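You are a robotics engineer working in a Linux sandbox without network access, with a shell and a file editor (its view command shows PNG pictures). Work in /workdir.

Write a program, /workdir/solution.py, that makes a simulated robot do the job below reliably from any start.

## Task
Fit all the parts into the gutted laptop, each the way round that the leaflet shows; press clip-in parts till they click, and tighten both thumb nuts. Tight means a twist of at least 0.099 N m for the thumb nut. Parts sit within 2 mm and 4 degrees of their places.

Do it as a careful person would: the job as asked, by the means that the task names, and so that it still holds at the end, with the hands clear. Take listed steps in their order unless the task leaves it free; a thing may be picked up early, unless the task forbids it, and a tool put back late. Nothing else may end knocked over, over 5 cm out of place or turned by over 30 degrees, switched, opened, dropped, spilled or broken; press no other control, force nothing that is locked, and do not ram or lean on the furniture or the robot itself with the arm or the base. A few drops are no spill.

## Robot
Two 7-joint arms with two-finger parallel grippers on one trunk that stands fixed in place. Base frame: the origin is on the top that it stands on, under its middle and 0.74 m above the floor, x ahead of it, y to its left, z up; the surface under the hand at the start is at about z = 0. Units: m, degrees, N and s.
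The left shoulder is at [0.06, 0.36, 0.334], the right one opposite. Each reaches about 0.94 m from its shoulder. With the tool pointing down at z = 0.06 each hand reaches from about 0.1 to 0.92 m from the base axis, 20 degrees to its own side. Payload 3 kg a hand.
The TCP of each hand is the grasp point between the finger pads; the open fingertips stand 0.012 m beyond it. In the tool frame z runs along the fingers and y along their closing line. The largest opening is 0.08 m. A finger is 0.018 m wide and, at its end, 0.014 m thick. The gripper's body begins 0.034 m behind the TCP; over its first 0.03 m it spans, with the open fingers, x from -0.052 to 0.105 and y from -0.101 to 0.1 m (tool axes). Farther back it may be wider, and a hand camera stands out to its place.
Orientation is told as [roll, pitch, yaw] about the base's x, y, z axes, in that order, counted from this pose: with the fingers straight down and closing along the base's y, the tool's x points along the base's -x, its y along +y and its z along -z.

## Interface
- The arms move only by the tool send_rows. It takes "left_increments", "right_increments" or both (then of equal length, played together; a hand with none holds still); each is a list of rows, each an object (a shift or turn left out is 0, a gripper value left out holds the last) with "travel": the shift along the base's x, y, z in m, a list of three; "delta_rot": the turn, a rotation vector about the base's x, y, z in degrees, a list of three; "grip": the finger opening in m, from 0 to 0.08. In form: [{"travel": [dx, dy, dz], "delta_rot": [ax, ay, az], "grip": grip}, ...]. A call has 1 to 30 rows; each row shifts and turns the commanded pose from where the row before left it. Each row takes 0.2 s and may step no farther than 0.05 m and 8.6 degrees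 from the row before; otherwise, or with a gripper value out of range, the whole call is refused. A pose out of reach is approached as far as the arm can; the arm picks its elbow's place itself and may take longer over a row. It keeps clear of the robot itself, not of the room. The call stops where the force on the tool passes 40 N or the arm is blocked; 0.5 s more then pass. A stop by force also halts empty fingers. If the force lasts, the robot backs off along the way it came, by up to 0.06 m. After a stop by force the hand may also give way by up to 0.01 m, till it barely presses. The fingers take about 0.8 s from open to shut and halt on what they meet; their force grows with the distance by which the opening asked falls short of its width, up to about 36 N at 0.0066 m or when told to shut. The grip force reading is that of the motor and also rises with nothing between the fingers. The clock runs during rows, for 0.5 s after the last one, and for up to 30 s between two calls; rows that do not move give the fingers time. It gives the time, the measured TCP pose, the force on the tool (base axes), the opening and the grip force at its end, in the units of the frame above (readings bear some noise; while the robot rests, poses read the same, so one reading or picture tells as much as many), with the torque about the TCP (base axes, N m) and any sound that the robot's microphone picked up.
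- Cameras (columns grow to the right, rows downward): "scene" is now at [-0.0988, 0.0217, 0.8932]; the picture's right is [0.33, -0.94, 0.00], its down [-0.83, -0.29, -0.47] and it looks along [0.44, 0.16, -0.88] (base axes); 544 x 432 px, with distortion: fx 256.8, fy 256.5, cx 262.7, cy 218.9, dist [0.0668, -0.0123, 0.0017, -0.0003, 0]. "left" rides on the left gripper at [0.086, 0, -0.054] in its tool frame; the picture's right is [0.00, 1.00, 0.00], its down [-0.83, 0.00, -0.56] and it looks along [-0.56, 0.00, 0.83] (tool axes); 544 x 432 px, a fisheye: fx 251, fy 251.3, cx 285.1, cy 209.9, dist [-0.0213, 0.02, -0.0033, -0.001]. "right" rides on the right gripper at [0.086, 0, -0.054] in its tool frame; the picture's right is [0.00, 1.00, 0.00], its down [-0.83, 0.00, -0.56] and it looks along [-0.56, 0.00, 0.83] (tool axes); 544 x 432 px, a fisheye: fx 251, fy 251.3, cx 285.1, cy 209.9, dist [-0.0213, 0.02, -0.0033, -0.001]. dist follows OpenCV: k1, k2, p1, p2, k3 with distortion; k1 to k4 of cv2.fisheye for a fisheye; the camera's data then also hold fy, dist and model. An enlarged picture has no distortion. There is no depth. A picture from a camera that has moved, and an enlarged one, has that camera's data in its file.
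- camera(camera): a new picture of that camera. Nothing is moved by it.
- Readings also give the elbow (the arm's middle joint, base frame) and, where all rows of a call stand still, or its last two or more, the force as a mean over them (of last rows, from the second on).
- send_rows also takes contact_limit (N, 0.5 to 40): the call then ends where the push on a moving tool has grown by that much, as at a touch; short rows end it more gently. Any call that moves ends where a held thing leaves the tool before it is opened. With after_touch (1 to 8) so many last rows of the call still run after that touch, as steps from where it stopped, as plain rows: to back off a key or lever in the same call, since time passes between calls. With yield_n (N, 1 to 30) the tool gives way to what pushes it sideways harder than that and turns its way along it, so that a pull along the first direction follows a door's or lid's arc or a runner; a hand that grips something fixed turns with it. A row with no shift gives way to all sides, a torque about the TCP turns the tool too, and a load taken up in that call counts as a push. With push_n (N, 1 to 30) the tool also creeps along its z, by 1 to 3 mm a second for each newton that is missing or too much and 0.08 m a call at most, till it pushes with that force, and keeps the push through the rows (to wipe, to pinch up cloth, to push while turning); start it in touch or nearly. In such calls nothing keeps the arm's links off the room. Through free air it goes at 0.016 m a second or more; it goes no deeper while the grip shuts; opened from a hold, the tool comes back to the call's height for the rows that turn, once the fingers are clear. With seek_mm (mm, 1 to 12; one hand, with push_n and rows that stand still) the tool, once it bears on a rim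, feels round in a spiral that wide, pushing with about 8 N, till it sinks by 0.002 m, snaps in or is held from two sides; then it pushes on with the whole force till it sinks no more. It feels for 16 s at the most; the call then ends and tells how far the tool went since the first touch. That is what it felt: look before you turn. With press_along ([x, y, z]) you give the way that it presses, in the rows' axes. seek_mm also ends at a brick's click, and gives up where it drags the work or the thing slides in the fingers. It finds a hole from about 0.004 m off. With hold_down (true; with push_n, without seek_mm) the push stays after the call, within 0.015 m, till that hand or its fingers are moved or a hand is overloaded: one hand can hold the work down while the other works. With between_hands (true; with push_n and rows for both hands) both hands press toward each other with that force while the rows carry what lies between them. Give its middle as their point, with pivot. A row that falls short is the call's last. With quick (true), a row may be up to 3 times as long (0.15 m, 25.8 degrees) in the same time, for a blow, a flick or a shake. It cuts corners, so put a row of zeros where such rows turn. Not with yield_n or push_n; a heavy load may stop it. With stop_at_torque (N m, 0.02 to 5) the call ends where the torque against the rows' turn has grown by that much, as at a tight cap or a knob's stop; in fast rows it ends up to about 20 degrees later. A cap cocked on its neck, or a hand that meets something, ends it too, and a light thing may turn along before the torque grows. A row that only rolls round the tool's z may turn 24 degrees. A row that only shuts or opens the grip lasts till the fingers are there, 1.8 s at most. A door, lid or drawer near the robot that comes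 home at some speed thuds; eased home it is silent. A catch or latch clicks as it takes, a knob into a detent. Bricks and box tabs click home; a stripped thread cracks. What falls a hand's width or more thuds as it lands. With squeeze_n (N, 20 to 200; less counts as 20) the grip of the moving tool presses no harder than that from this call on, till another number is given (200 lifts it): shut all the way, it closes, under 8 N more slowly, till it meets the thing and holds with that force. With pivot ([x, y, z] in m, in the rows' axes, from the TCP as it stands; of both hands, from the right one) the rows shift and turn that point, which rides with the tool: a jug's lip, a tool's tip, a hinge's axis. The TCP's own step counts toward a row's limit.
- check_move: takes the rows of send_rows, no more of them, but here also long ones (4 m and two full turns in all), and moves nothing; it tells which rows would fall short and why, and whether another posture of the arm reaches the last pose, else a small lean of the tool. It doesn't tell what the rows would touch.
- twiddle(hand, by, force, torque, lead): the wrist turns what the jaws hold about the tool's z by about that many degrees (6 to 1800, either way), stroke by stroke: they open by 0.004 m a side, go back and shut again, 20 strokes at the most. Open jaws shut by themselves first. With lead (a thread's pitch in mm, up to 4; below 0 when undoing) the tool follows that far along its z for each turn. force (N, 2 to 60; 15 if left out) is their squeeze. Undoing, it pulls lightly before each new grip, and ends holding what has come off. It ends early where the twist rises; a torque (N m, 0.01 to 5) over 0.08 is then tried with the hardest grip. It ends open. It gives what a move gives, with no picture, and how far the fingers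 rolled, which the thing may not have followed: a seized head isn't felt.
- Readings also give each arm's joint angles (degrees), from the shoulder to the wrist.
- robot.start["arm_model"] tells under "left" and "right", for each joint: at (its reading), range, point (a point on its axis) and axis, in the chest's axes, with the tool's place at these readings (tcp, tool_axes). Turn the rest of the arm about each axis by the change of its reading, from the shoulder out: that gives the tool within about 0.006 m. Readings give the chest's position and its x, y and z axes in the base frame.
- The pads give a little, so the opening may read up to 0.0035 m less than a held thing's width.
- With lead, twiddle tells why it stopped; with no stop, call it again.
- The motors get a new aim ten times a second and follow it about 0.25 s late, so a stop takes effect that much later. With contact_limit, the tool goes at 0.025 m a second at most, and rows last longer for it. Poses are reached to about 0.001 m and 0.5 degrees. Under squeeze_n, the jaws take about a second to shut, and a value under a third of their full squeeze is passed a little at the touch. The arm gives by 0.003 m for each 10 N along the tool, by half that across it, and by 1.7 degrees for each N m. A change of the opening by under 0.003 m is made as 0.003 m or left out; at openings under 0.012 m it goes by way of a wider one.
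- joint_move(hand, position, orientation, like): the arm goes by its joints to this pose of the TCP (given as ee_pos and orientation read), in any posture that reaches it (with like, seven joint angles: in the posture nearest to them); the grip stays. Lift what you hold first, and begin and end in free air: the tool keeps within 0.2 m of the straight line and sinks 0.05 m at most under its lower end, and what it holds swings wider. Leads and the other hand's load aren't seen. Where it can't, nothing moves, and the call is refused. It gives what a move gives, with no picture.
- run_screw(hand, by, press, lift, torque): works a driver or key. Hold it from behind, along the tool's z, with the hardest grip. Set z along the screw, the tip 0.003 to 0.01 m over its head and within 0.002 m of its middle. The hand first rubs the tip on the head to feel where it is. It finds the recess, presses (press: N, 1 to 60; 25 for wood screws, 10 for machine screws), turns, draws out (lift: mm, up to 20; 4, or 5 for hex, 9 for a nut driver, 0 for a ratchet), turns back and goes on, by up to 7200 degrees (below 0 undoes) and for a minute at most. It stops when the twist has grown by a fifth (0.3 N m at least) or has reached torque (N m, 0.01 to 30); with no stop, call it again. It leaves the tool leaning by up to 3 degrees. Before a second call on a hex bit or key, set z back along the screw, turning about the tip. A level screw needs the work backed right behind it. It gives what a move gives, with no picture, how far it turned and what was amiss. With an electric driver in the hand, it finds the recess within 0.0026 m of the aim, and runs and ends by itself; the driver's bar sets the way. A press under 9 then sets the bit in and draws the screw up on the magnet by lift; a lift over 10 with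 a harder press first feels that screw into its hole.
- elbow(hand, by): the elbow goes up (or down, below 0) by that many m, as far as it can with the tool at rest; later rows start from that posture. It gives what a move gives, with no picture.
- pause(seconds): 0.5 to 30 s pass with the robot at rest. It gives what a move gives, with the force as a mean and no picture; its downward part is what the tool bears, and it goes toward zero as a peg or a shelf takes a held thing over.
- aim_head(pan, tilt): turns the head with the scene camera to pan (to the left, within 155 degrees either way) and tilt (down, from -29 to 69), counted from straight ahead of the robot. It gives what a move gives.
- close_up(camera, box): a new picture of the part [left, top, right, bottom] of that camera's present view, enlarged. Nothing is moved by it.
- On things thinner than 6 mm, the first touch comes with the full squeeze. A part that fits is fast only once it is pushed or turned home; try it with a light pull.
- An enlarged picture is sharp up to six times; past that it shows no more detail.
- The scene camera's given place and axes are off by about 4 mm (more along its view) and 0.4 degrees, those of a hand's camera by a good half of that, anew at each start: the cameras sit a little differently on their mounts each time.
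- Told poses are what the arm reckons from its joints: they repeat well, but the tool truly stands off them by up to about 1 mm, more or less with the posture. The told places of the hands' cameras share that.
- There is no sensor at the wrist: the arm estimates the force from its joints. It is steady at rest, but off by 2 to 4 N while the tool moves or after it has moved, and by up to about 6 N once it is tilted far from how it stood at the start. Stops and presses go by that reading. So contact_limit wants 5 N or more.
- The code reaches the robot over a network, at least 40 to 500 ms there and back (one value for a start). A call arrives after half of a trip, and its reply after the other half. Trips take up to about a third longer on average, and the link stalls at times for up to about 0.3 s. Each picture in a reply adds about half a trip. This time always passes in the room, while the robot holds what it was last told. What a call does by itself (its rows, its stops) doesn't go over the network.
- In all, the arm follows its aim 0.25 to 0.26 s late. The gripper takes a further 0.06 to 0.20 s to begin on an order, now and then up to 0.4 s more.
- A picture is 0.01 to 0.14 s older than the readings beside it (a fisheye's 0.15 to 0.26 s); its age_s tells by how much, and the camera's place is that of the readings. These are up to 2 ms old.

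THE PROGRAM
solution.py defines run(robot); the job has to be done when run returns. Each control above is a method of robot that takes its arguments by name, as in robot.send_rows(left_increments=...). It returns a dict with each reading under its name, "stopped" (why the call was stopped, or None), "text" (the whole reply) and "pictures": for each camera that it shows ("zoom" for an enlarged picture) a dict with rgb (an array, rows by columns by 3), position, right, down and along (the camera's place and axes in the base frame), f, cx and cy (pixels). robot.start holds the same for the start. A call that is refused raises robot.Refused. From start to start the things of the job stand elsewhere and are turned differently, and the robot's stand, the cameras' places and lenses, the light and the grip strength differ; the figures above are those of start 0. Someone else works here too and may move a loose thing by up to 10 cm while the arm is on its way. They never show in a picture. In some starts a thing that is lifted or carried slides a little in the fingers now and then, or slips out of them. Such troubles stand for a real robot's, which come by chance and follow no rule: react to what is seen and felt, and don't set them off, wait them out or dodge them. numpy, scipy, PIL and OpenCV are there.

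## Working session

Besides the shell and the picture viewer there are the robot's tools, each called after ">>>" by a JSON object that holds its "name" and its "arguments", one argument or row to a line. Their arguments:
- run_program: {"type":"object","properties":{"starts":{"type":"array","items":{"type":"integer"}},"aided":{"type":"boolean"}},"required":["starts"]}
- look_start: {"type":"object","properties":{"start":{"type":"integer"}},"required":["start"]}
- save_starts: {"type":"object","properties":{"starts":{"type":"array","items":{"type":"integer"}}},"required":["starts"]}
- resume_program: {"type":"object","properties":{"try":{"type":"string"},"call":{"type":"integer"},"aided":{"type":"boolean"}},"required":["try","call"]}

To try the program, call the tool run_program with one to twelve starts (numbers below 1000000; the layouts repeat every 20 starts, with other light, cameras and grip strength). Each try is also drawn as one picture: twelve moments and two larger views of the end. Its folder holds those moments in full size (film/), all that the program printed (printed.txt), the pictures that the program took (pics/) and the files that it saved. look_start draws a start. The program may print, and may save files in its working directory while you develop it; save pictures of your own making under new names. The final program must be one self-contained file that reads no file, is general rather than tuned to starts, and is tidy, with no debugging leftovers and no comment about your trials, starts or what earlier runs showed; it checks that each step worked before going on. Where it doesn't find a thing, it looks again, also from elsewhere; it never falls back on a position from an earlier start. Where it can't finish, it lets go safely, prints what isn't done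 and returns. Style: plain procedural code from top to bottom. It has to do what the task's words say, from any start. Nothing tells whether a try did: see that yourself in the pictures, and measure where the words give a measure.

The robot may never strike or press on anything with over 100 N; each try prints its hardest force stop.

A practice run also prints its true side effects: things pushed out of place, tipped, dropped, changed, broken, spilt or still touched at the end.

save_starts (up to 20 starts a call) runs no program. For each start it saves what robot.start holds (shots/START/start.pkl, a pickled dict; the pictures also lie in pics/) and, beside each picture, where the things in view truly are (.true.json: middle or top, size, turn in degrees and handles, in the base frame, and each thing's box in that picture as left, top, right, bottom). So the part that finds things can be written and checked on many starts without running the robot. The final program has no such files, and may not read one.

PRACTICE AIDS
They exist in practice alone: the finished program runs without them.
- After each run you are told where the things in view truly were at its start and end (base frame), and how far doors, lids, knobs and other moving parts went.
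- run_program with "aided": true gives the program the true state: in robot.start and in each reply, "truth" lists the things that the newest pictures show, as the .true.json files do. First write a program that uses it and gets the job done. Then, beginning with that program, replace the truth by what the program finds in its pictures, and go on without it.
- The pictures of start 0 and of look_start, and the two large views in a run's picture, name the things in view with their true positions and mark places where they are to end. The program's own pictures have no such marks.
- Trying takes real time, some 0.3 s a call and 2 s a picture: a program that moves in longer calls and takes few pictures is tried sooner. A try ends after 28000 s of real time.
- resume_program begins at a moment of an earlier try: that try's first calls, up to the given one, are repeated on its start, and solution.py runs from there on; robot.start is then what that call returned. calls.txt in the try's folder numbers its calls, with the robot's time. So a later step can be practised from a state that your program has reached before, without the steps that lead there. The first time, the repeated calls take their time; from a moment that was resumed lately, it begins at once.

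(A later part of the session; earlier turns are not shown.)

```bash
cd /workdir; ls; wc -l src/*.py; cat src/10_base.py src/30_arms.py
```

```text
build.sh
dev
exp1.py
exp2.py
exp3.py
fl.sh
lg.sh
mont.py
o.png
o1.png
pics
runs
shots
sm.sh
solution.py
src
src_043
src_050
src_055
src_061
src_064
src_066
src_070
src_078
st.sh
start0
study.sh
whole.py
    89 src/10_base.py
   202 src/20_models.py
   410 src/30_arms.py
   120 src/40_pictures.py
   182 src/50_finding.py
   290 src/60_locating.py
   556 src/70_handling.py
   165 src/90_run.py
  2014 total
"""Refit the gutted laptop: find each part with the hand cameras, set it in its place, press it home, tighten the nuts.

A pose is a 4 x 4 matrix in metres. A model is a list of upright prisms, written in millimetres in the thing's own
frame. The laptop's frame has x to the right and y toward the hinges; each part has the same axes once it is fitted.
"""
import heapq
import itertools

import cv2
import numpy as np
from numpy.linalg import inv, norm
from scipy.optimize import least_squares
from scipy.spatial.transform import Rotation

MM = 0.001
DEGREE = np.pi / 180
HANDS = ("left", "right")
TIP = 0.0127        # the fingertips beyond the tool's point


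class Trouble(Exception):
    """A step did not work as it should."""


# ---------------------------------------------------------------- poses

def frame(position=(0, 0, 0), axes=np.eye(3)):
    pose = np.eye(4)
    pose[:3, :3], pose[:3, 3] = axes, position
    return pose


def turn(x=0.0, y=0.0, z=0.0):
    return Rotation.from_euler("xyz", [x, y, z], degrees=True).as_matrix()


def flat(x, y, z, yaw=0.0):
    return frame((x, y, z), turn(z=yaw))


def upright(x, y, z, yaw, lean=0.0):
    """The tool with its fingers down, leaning about its closing line."""
    return frame((x, y, z), turn(y=lean + 180, z=yaw))


def tips_at(x, y, z, yaw, lean=0.0):
    """The tool with the lowest edge of its fingertips at a point."""
    return upright(x, y, z, yaw, lean) @ frame((0.009 * np.sign(lean), 0, -TIP))


def raised(pose, by):
    return frame((0, 0, by)) @ pose


def at_height(pose, height):
    return raised(pose, height - pose[2, 3])


def backed(pose, height):
    """The tool drawn back along its fingers to a height."""
    return pose @ frame((0, 0, (height - pose[2, 3]) / pose[2, 2]))


def nudge(change):
    return frame(change[:3], Rotation.from_rotvec(change[3:]).as_matrix())


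def difference(pose):
    return np.r_[pose[:3, 3], Rotation.from_matrix(pose[:3, :3]).as_rotvec()]


def carry(pose, points):
    return np.asarray(points) @ pose[:3, :3].T + pose[:3, 3]


def heading(pose):
    """The yaw of a thing or of the tool, in degrees."""
    return np.degrees(np.arctan2(-pose[0, 1], pose[1, 1]))


def apart(a, b):
    return norm(a[:2, 3] - b[:2, 3])


def doubt(across, up, lean, yaw):
    """The covariance of a pose, from millimetres and degrees."""
    return np.diag(np.r_[across * MM, across * MM, up * MM, lean * DEGREE, lean * DEGREE, yaw * DEGREE] ** 2)


# ---------------------------------------------------------------- the arms and the room about them

now = {}        # the latest readings
arms = {}       # for each hand: its joints, its camera, what it holds
sounds = []     # what was heard in each move
room = {"knocks": 0}    # also the table's edges, the leaflet's pose, the pictures of the whole table
dice = np.random.default_rng(1)

CRUISE = 0.07           # the tool's height over all that lies on the table
OVER_ALL = 0.36         # the tool's height over the leaflet, too
KEPT_CLEAR = 0.02       # the robot keeps so far from itself
REST = np.array([0, -45, 0, 110, 0, 115, -45.0])    # the arm drawn up over its own foot
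TUCKED = (-65, 0, 145, 0, 100)                      # its middle joints when it has to get round the head's pole
PLAIN, FLIPPED = (0, 20, -20), (140, 152, 120)      # how far the wrist swings round the tool; flipped, it gets nearer
SLACK = np.array([0.15 * MM] * 3 + [0.35 * DEGREE] * 2 + [0.25 * DEGREE])       # less than this, the joints stick
HAND_BALLS = np.array([
    *((0, y, -0.061, 0.032) for y in (-0.072, -0.036, 0, 0.036, 0.072)), (0.093, 0, -0.066, 0.019),
    (0.06, 0, -0.08, 0.024), *((-0.031, y, -0.052, 0.023) for y in (-0.012, 0.012)),
    (0, -0.03, 0, 0.01), (0, 0.03, 0, 0.01),
    (0, 0, -0.12, 0.051), (0.03, 0, -0.125, 0.046), (0, 0, -0.18, 0.05), (0, 0, -0.25, 0.055)])


def learn_arms(start):
    """Note each arm's joints, in the base frame, and its camera."""
    chest = frame(start["chest position"], np.array(start["chest axes"]).T)
    for hand in HANDS:
        model = start["arm_model"][hand]
        axes = np.array(model["axis"]) @ chest[:3, :3].T
        tool = frame(model["tcp"], Rotation.from_matrix(np.array(model["tool_axes"]).T).as_matrix())
        arms[hand] = {"at": np.array(model["at"]), "range": np.array(model["range"]), "tool": chest @ tool,
                      "points": carry(chest, model["point"]), "axes": axes / norm(axes, axis=1)[:, None],
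                      "lens": start["pictures"][hand], "mount": np.eye(4), "level": 0.0,
                      "true": False, "load": None, "parked": False, "trail": [], "ceiling": CRUISE}
        arms[hand]["resting"] = balls(hand, REST)


def other(hand):
    return HANDS[hand == "left"]


def tool_pose(hand):
    return frame(now[hand + "_ee_pos"], turn(*now[hand + "_orientation"]) @ turn(y=180))


def posture(hand):
    return np.array(now[hand + "_joint angles"])


def bearing_of(hand, point):
    x, y = point[:2] - arms[hand]["points"][0, :2]
    return np.degrees(np.arctan2(y, x))


def chain(hand, joints):
    """A point on each joint, each joint's axis, and the tool's pose."""
    arm = arms[hand]
    turns = Rotation.from_rotvec(arm["axes"] * (joints - arm["at"])[:, None], degrees=True).as_matrix()
    axes, shift, points, ways = np.eye(3), np.zeros(3), np.empty((7, 3)), np.empty((7, 3))
    for k, point in enumerate(arm["points"]):
        points[k], ways[k] = axes @ point + shift, axes @ arm["axes"][k]
        axes = axes @ turns[k]
        shift = points[k] - axes @ point
    return points, ways, frame(shift, axes) @ arm["tool"]


def solve(hand, pose, joints):
    """The joint angles near the given ones that reach the pose, with the last joint left as it is."""
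    joints, (low, high) = np.array(joints, float), arms[hand]["range"].T
    for _ in range(20):
        points, ways, tool = chain(hand, joints)
        miss = np.r_[pose[:3, 3] - tool[:3, 3], 0.3 * difference(pose @ inv(tool))[3:]]
        if norm(miss) < 0.3 * MM:
            return joints if (joints > low + 2).all() and (joints < high - 2).all() and joints[3] > 45 else None
        slope = np.c_[np.cross(ways, tool[:3, 3] - points), 0.3 * ways].T[:, :6]
        change = np.degrees(np.linalg.solve(slope.T @ slope + (1e-5 + 0.02 * miss @ miss) * np.eye(6), slope.T @ miss))
        joints[:6] += change * min(1, 25 / np.abs(change).max())
    return None


def balls(hand, joints):
    """Balls (x, y, z, radius) that cover the arm: the foot and shoulder first, the hand and its load last."""
    (_, shoulder, upper, elbow, wrist, _, _), ways, tool = chain(hand, joints)
    links = [*((shoulder * (1, 1, s), 0.0855) for s in (0.12, 0.23, 0.35)), (shoulder * (1, 1, 0.65), 0.075),
             *((shoulder + s * ways[1], 0.075) for s in (-0.055, 0.055)), ((shoulder + upper) / 2, 0.07),
             *((elbow + s * ways[3], 0.075) for s in (-0.045, 0.045)), (wrist - 0.3 * ways[4] * mirror(hand), 0.07),
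             *((wrist - s * ways[4] * mirror(hand), 0.085) for s in (0.1, 0.2)),
             *((wrist + s * ways[5], 0.062) for s in (-0.06, 0.06))]
    own = HAND_BALLS if arms[hand]["load"] is None else np.vstack([HAND_BALLS, arms[hand]["load"]["balls"]])
    return np.vstack([[(*centre, size) for centre, size in links], np.c_[carry(tool, own[:, :3]), own[:, 3]]])


def mirror(hand):
    return np.sign(arms[hand]["axes"][0, 2])


def outside(*gaps):
    """The distance from a body, given the distances from its faces."""
    return norm(np.maximum(gaps, 0), axis=0) + np.minimum(np.max(gaps, axis=0), 0)


def room_gap(points):
    """How far each point is from the walls, the bench, the head on its leaning pole, the arms' heels, the leaflet."""
    (x, y, z), foot = points.T, arms["left"]["points"][0]
    gaps = [room["back"] - x, room["left"] - y, y - room["right"], outside(x - room["front"] + 0.14, z - 0.25),
            np.hypot(x + 0.2 * z - 0.005, y) - 0.035, outside(np.hypot(x + 0.15, y) - 0.14, 0.8 - z),
            outside(np.hypot(x, y) - 0.058, z - 0.042),
            outside(np.abs(x - foot[0] + 0.075) - 0.08, np.abs(np.abs(y) - foot[1]) - 0.09, z - 0.06),
            outside(np.abs(x + 0.026) - 0.098, np.abs(y) - 0.029, np.abs(z - 0.096) - 0.013)]
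    if "leaflet" in room:
        along, behind, _ = carry(inv(room["leaflet"]), points).T
        before = 0.485 * z - 0.875 * behind - 0.006
        gaps.append(outside(np.abs(along) - LEAFLET / 2 - 2 * MM, np.maximum(before, z - 0.28)))
    else:
        gaps.append(outside(0.35 - x, z - 0.3))
    return np.min(gaps, axis=0)


def between(some, others):
    return (norm(some[:, None, :3] - others[:, :3], axis=2) - some[:, None, 3] - others[:, 3]).min()


def clearance(hand, joints, beside):
    """The least gap between the arm and the room, its own foot and shoulder, or the balls beside it."""
    own = balls(hand, joints)
    fold = 175 - joints[3] - 20 * max(0, np.sin(mirror(hand) * joints[4] * DEGREE))
    near = (room_gap(own[6:, :3]) - own[6:, 3]).min()
    own[6:14 + len(HAND_BALLS), 3] += KEPT_CLEAR
    itself = min(between(own[12:], own[:3]), between(own[12:], own[3:6]) + 0.008, 0.005 * fold)
    return min(near, itself, between(own[6:], beside))


def hand_gap(pose, opening=0.04):
    """The least gap between the hand and the room or the space that the robot keeps clear about the arms' feet."""
    fingers = [(x, side * (opening / 2 + y), TIP - 0.004, 0.004) for x in (-0.005, 0.005) for y in (0.004, 0.01)
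               for side in (1, -1)]
    own, feet = np.vstack([HAND_BALLS, fingers]), np.vstack([arms[hand]["resting"][:3] for hand in HANDS])
    own[:, :3] = carry(pose, own[:, :3])
    return min((room_gap(own[:, :3]) - own[:, 3]).min(), between(own, feet) - KEPT_CLEAR)


def postures(hand, pose, *then, swings=PLAIN + FLIPPED, spare=-2 * MM):
    """The postures, the plainest first, that reach the pose and go on to the next while the other arm rests."""
    x, y, _ = pose[:3, 3] - arms[hand]["points"][0]
    bearing, side, (low, high) = np.degrees(np.arctan2(y, x)), mirror(hand), arms[hand]["range"][6]
    way = [pose]
    for stop in then:
        way += [way[-1] @ nudge(difference(inv(way[-1]) @ stop) / 2), stop]
    if np.hypot(x, y) > 0.9 or any(hand_gap(stop) < spare for stop in way[::-1]):
        return
    for swung in swings:
        roll, out = (side * (bearing - heading(pose) + swung) - low) % 360 + low, swung / 140
        if low + 8 < roll < high - 8 and (swung in PLAIN or np.hypot(x, y) < 0.36):
            found = [[side * (bearing + 10 * out), 10, -15 * side * out, 140 + 18 * abs(out), -147 * side * out,
                      30 - 38 * abs(out), roll]]
            for stop in way:
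                found.append(solve(hand, stop, found[-1]))
                if found[-1] is None or clearance(hand, found[-1], arms[other(hand)]["resting"]) < spare:
                    break
            else:
                yield found[1]


def odd_postures(hand, pose, then):
    """Any postures that reach the pose and go on to the next, from random beginnings: (their clearance, joints)."""
    beside, bearing = arms[other(hand)]["resting"], mirror(hand) * bearing_of(hand, pose[:3, 3])
    for first, second, wrist, roll in dice.uniform((-160, -30, -160, -200), (160, 30, 160, 110), (80, 4)):
        joints = solve(hand, pose, [first, second, (bearing - first + 180) % 360 - 180, 160, wrist, 10, roll])
        later = None if joints is None else solve(hand, then, joints)
        if later is not None:
            yield min(clearance(hand, joints, beside), clearance(hand, later, beside)), joints


def underside(hand, joints):
    own = balls(hand, joints)[12:]
    return (own[:, 2] - own[:, 3]).min()


def leg(hand, start, end, beside, least, splits=3):
    """The postures that lead from one to another without sinking, swinging up or leaving less room, or None."""
    first, middle, last = (chain(hand, joints)[2] for joints in (start, (start + end) / 2, end))
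    sag = (first[2, 3] + last[2, 3]) / 2 - middle[2, 3]
    cant = np.cross((first[2, :3] + last[2, :3]) / 2, middle[2, :3])
    sags = abs(sag) > (0.008 if min(first[2, 3], last[2, 3]) < 0.15 else 0.015)
    cants = arms[hand]["load"] and norm(cant) > 0.07
    if splits and abs(end[4] - start[4]) < 60 and (sags or cants):
        level = solve(hand, raised(middle, sag) @ nudge(np.r_[0, 0, 0, cant]), (start + end) / 2)
        if level is not None:
            half = leg(hand, start, level, beside, least, splits - 1)
            rest = half and leg(hand, level, end, beside, least, splits - 1)
            return rest and half + rest
    lowest = min(0.04, underside(hand, start), underside(hand, end)) - 3 * MM
    for share in np.linspace(1, 0, int(np.abs(end - start).max() / 4) + 2)[:-1]:
        joints = start + share * (end - start)
        if underside(hand, joints) < lowest or clearance(hand, joints, beside) < least:
            return None
    return [end]


def stations(hand, start, goal):
    """Postures by way of which the arm may go: raised, drawn in, tucked, or low with a load and a straight wrist."""
    foot, side, rolls = arms[hand]["points"][0], mirror(hand), (start[6], goal[6])
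    for end in (start, goal):
        tool = chain(hand, end)[2]
        own = bearing_of(hand, tool[:3, 3])
        for height, share in itertools.product({max(tool[2, 3], z) for z in (CRUISE, 0.15, OVER_ALL + 0.03)}, (1, 0.5)):
            x, y, _ = foot + turn(z=share * own) @ (0.36, 0, 0)
            for roll in rolls:
                drawn_in = upright(x, y, height, share * own - side * roll)
                yield solve(hand, drawn_in, [side * share * own, 10, 0, 140, 0, 30, roll])
            lifted = solve(hand, at_height(tool, height), end)
            yield None if lifted is None else lifted * (share, 1, 1, 1, 1, 1, 1)
        for first, roll in itertools.product((0, end[0], side * own), (end[6], -180)):
            yield np.r_[first, TUCKED, roll]
        for share, second, roll in itertools.product((1, 0.5, 0), (6, 1, -5), rolls) if arms[hand]["load"] else ():
            yield np.r_[side * share * own, second, 0, 164, end[4], 0, roll]


def route(hand, start, goal, beside):
    """The shortest way found to a posture, straight or by stations; with a load, the lowest."""
    least = min(0.0, clearance(hand, start, beside) - MM, clearance(hand, goal, beside) - MM)
    straight = leg(hand, start, goal, beside, least)
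    if straight:
        return straight
    stops, lowest = [(start, 0), (goal, 0)], min(0.04, underside(hand, start) - MM, underside(hand, goal) - MM)
    for joints in stations(hand, start, goal):
        if joints is not None and underside(hand, joints) > lowest and clearance(hand, joints, beside) > 0:
            over = max(0, chain(hand, joints)[2][2, 3] - CRUISE)
            stops.append((joints, 20 + (4000 if arms[hand]["load"] else 400) * over))
    queue, ways = [(0.0, 0, 0)], {}
    while queue:
        cost, to, since = heapq.heappop(queue)
        way = None if to in ways else leg(hand, stops[since][0], stops[to][0], beside, least) if to else []
        if way is not None:
            ways[to] = ways.get(since, []) + way
            if to == 1:
                return ways[to]
            for k, (joints, toll) in enumerate(stops):
                heapq.heappush(queue, (cost + toll + norm(joints - stops[to][0]), k, to))
    return None


def winding_route(hand, goal):
    """A way from rest into a narrow place, or None: two trees of random steps grow till they meet."""
    beside, (low, high) = arms[other(hand)]["resting"], arms[hand]["range"].T
    trees = [[REST]], [[goal]]

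    def grow(tree, target, most):
        way = tree[norm(np.array([branch[-1] for branch in tree]) - target, axis=1).argmin()]
        count = int(norm(target - way[-1]) / 5) + 1
        for joints in np.linspace(way[-1], target, count + 1)[1:most + 1]:
            x, _, z = chain(hand, joints)[2][:3, 3]
            if x < -0.2 or z > 0.7 or underside(hand, joints) < 0.025 or clearance(hand, joints, beside) < 3 * MM:
                return False
            tree.append(way + [joints])
        return True

    for k in range(3000):
        one, two = trees[k % 2], trees[1 - k % 2]
        size = len(one)
        grow(one, np.clip(one[dice.integers(size)][-1] + dice.normal(0, 25, 7), low + 4, high - 4), 8)
        if len(one) > size and grow(two, one[-1][-1], 999):
            stops, way = trees[0][-1] + trees[1][-1][-2::-1], [REST]
            while stops:
                far = max(n for n, stop in enumerate(stops) if n == 0 or leg(hand, way[-1], stop, beside, 3 * MM, 0))
                way, stops = way + [stops[far]], stops[far + 1:]
            return way[1:]
    return None


def has_way(hand, *poses):
    return any(route(hand, REST, joints, arms[other(hand)]["resting"]) for joints in postures(hand, *poses))


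# ---------------------------------------------------------------- moves

def send(robot, hand, rows, **options):
    now.update(robot.send_rows(**{hand + "_increments": rows}, **options))
    arms[hand]["parked"] = False
    sounds.append(str(now.pop("heard", "")))
    return now["stopped"]


def rows_to(hand, pose, pace=0.03):
    tool = tool_pose(hand)
    shift, spin = pose[:3, 3] - tool[:3, 3], np.degrees(difference(pose @ inv(tool))[3:])
    count = min(28, int(max(norm(shift) / pace, norm(spin) / 7)) + 1)
    return [{"travel": (shift / count).tolist(), "delta_rot": (spin / count).tolist()}] * count


def glide(robot, hand, pose, pace=0.03):
    """Move the tool in a straight line through free air."""
    for _ in range(3):
        if send(robot, hand, rows_to(hand, pose, pace) + [{}]):
            raise Trouble(f"the {hand} hand was stopped: {now['stopped']}")
        if norm(tool_pose(hand)[:3, 3] - pose[:3, 3]) < 3 * MM:
            return
    raise Trouble(f"the {hand} hand fell short of its aim")


def lower(robot, hand, pose, stride=2.5 * MM, steer=True):
    """Lower the tool in small steps, held to the pose's line, till it is there or is held up; give the height left."""
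    asked = tool_pose(hand)[2, 3]
    while True:
        tool = tool_pose(hand)
        left, lag = tool[2, 3] - pose[2, 3], tool[2, 3] - asked
        if lag > 2.5 * MM:
            send(robot, hand, [{"travel": [0, 0, (lag - 0.5 * MM) / 2]}] * 2)
        if left < 0.25 * MM or lag > 2.5 * MM:
            return left
        down = max(min(left, stride), 0.5 * MM)
        asked -= down
        miss = steer * np.r_[pose[:2, 3] - tool[:2, 3], 0, difference(pose @ inv(tool))[3:]]
        miss *= 0.8 * (np.abs(miss) > SLACK)
        aim = frame(tool[:3, 3] + miss[:3] - (0, 0, down), nudge(miss)[:3, :3] @ tool[:3, :3])
        if send(robot, hand, rows_to(hand, aim, MM) + [{}]):
            return tool_pose(hand)[2, 3] - pose[2, 3]


def force(hand):
    return np.array(now[hand + "_contact_force"])


def snapped(since):
    return any("snap" in sound or "click" in sound for sound in sounds[since:])


def push(robot, hand, rest, most, since):
    """Bear down bit by bit, easing any load from the side, till something has snapped or the force is reached."""
    start = tool_pose(hand)[2, 3]
    while not snapped(since) and start - tool_pose(hand)[2, 3] < 6 * MM:
        load = force(hand) - rest
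        shift = np.r_[0.07 * MM * load[:2], -np.clip((most - load[2]) * 0.3, 0.5, 1.6) * MM]
        if load[2] > most or send(robot, hand, [{"travel": (shift / 2).tolist()}] * 2 + [{}] * 2):
            break
    level, load = tool_pose(hand)[2, 3], force(hand)[2] - rest[2]
    send(robot, hand, [{"travel": [0, 0, 0.1 * MM * max(load, 0) + MM]}] * 3)
    return level


def grip(robot, hand, opening):
    send(robot, hand, [{"grip": float(np.clip(opening, 0, 0.08))}, {}])
    return now[hand + "_finger_gap"]


def swing(robot, hand, joints, pose=None, splits=3):
    """Go to a posture by the joints, in shorter steps where the robot refuses the whole; tell whether it went."""
    pose = chain(hand, joints)[2] if pose is None else pose
    angles = Rotation.from_matrix(pose[:3, :3] @ turn(y=180)).as_euler("xyz", degrees=True)
    before = posture(hand)
    try:
        now.update(robot.joint_move(hand=hand, position=pose[:3, 3].tolist(), orientation=angles.tolist(),
                                    like=joints.tolist()))
    except robot.Refused:
        return splits > 0 and swing(robot, hand, (before + joints) / 2, None, splits - 1) \
            and swing(robot, hand, joints, pose, splits - 1)
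    arms[hand].update(parked=False, trail=arms[hand]["trail"][-30:] + [before], ceiling=CRUISE)
    room["knocks"] += "force" in str(now["stopped"])
    if now["stopped"]:
        raise Trouble(f"the {hand} arm was stopped: {now['stopped']}")
    return True


def rise(robot, hand):
    if tool_pose(hand)[2, 3] < arms[hand]["ceiling"] - 5 * MM:
        glide(robot, hand, backed(tool_pose(hand), arms[hand]["ceiling"]), pace=0.015)


def follow(robot, hand, joints, pose=None):
    way = route(hand, posture(hand), joints, balls(other(hand), posture(other(hand))))
    return way and all(swing(robot, hand, stop) for stop in way[:-1]) and swing(robot, hand, joints, pose)


def park(robot, hand):
    """Draw the arm up over its foot, going back the way it came as far as need be."""
    if not arms[hand]["parked"]:
        rise(robot, hand)
        trail = arms[hand]["trail"]
        while not follow(robot, hand, REST):
            if not trail:
                raise Trouble(f"the {hand} arm cannot get out of the way")
            swing(robot, hand, trail.pop())
        arms[hand].update(parked=True, trail=[])


def wind_in(robot, hand, way):
    """Follow a winding way into a narrow place, where the tool then has to keep low."""
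    for each in HANDS:
        park(robot, each)
    if not all(swing(robot, hand, joints) for joints in way):
        raise Trouble(f"the {hand} hand does not get into the narrow place")
    arms[hand]["ceiling"] = tool_pose(hand)[2, 3]


def go(robot, hand, poses, *then):
    """Go to the first of these poses to which there is a clear way, in a posture that can go on to the next."""
    if room["knocks"] > 2:
        raise Trouble("the room is not as it was measured, and it is not safe to go on")
    park(robot, other(hand))
    rise(robot, hand)
    for afresh in (False, True):
        goals = ((pose, joints) for swings, pose in itertools.product((PLAIN, FLIPPED), poses)
                 for joints in postures(hand, pose, *then, swings=swings))
        for pose, joints in itertools.islice(goals, 3 if afresh else 20):
            if afresh and route(hand, REST, joints, arms[other(hand)]["resting"]):
                park(robot, hand)
            if follow(robot, hand, joints, pose):
                return pose
    raise Trouble(f"the {hand} hand has no clear way to its aim")
```

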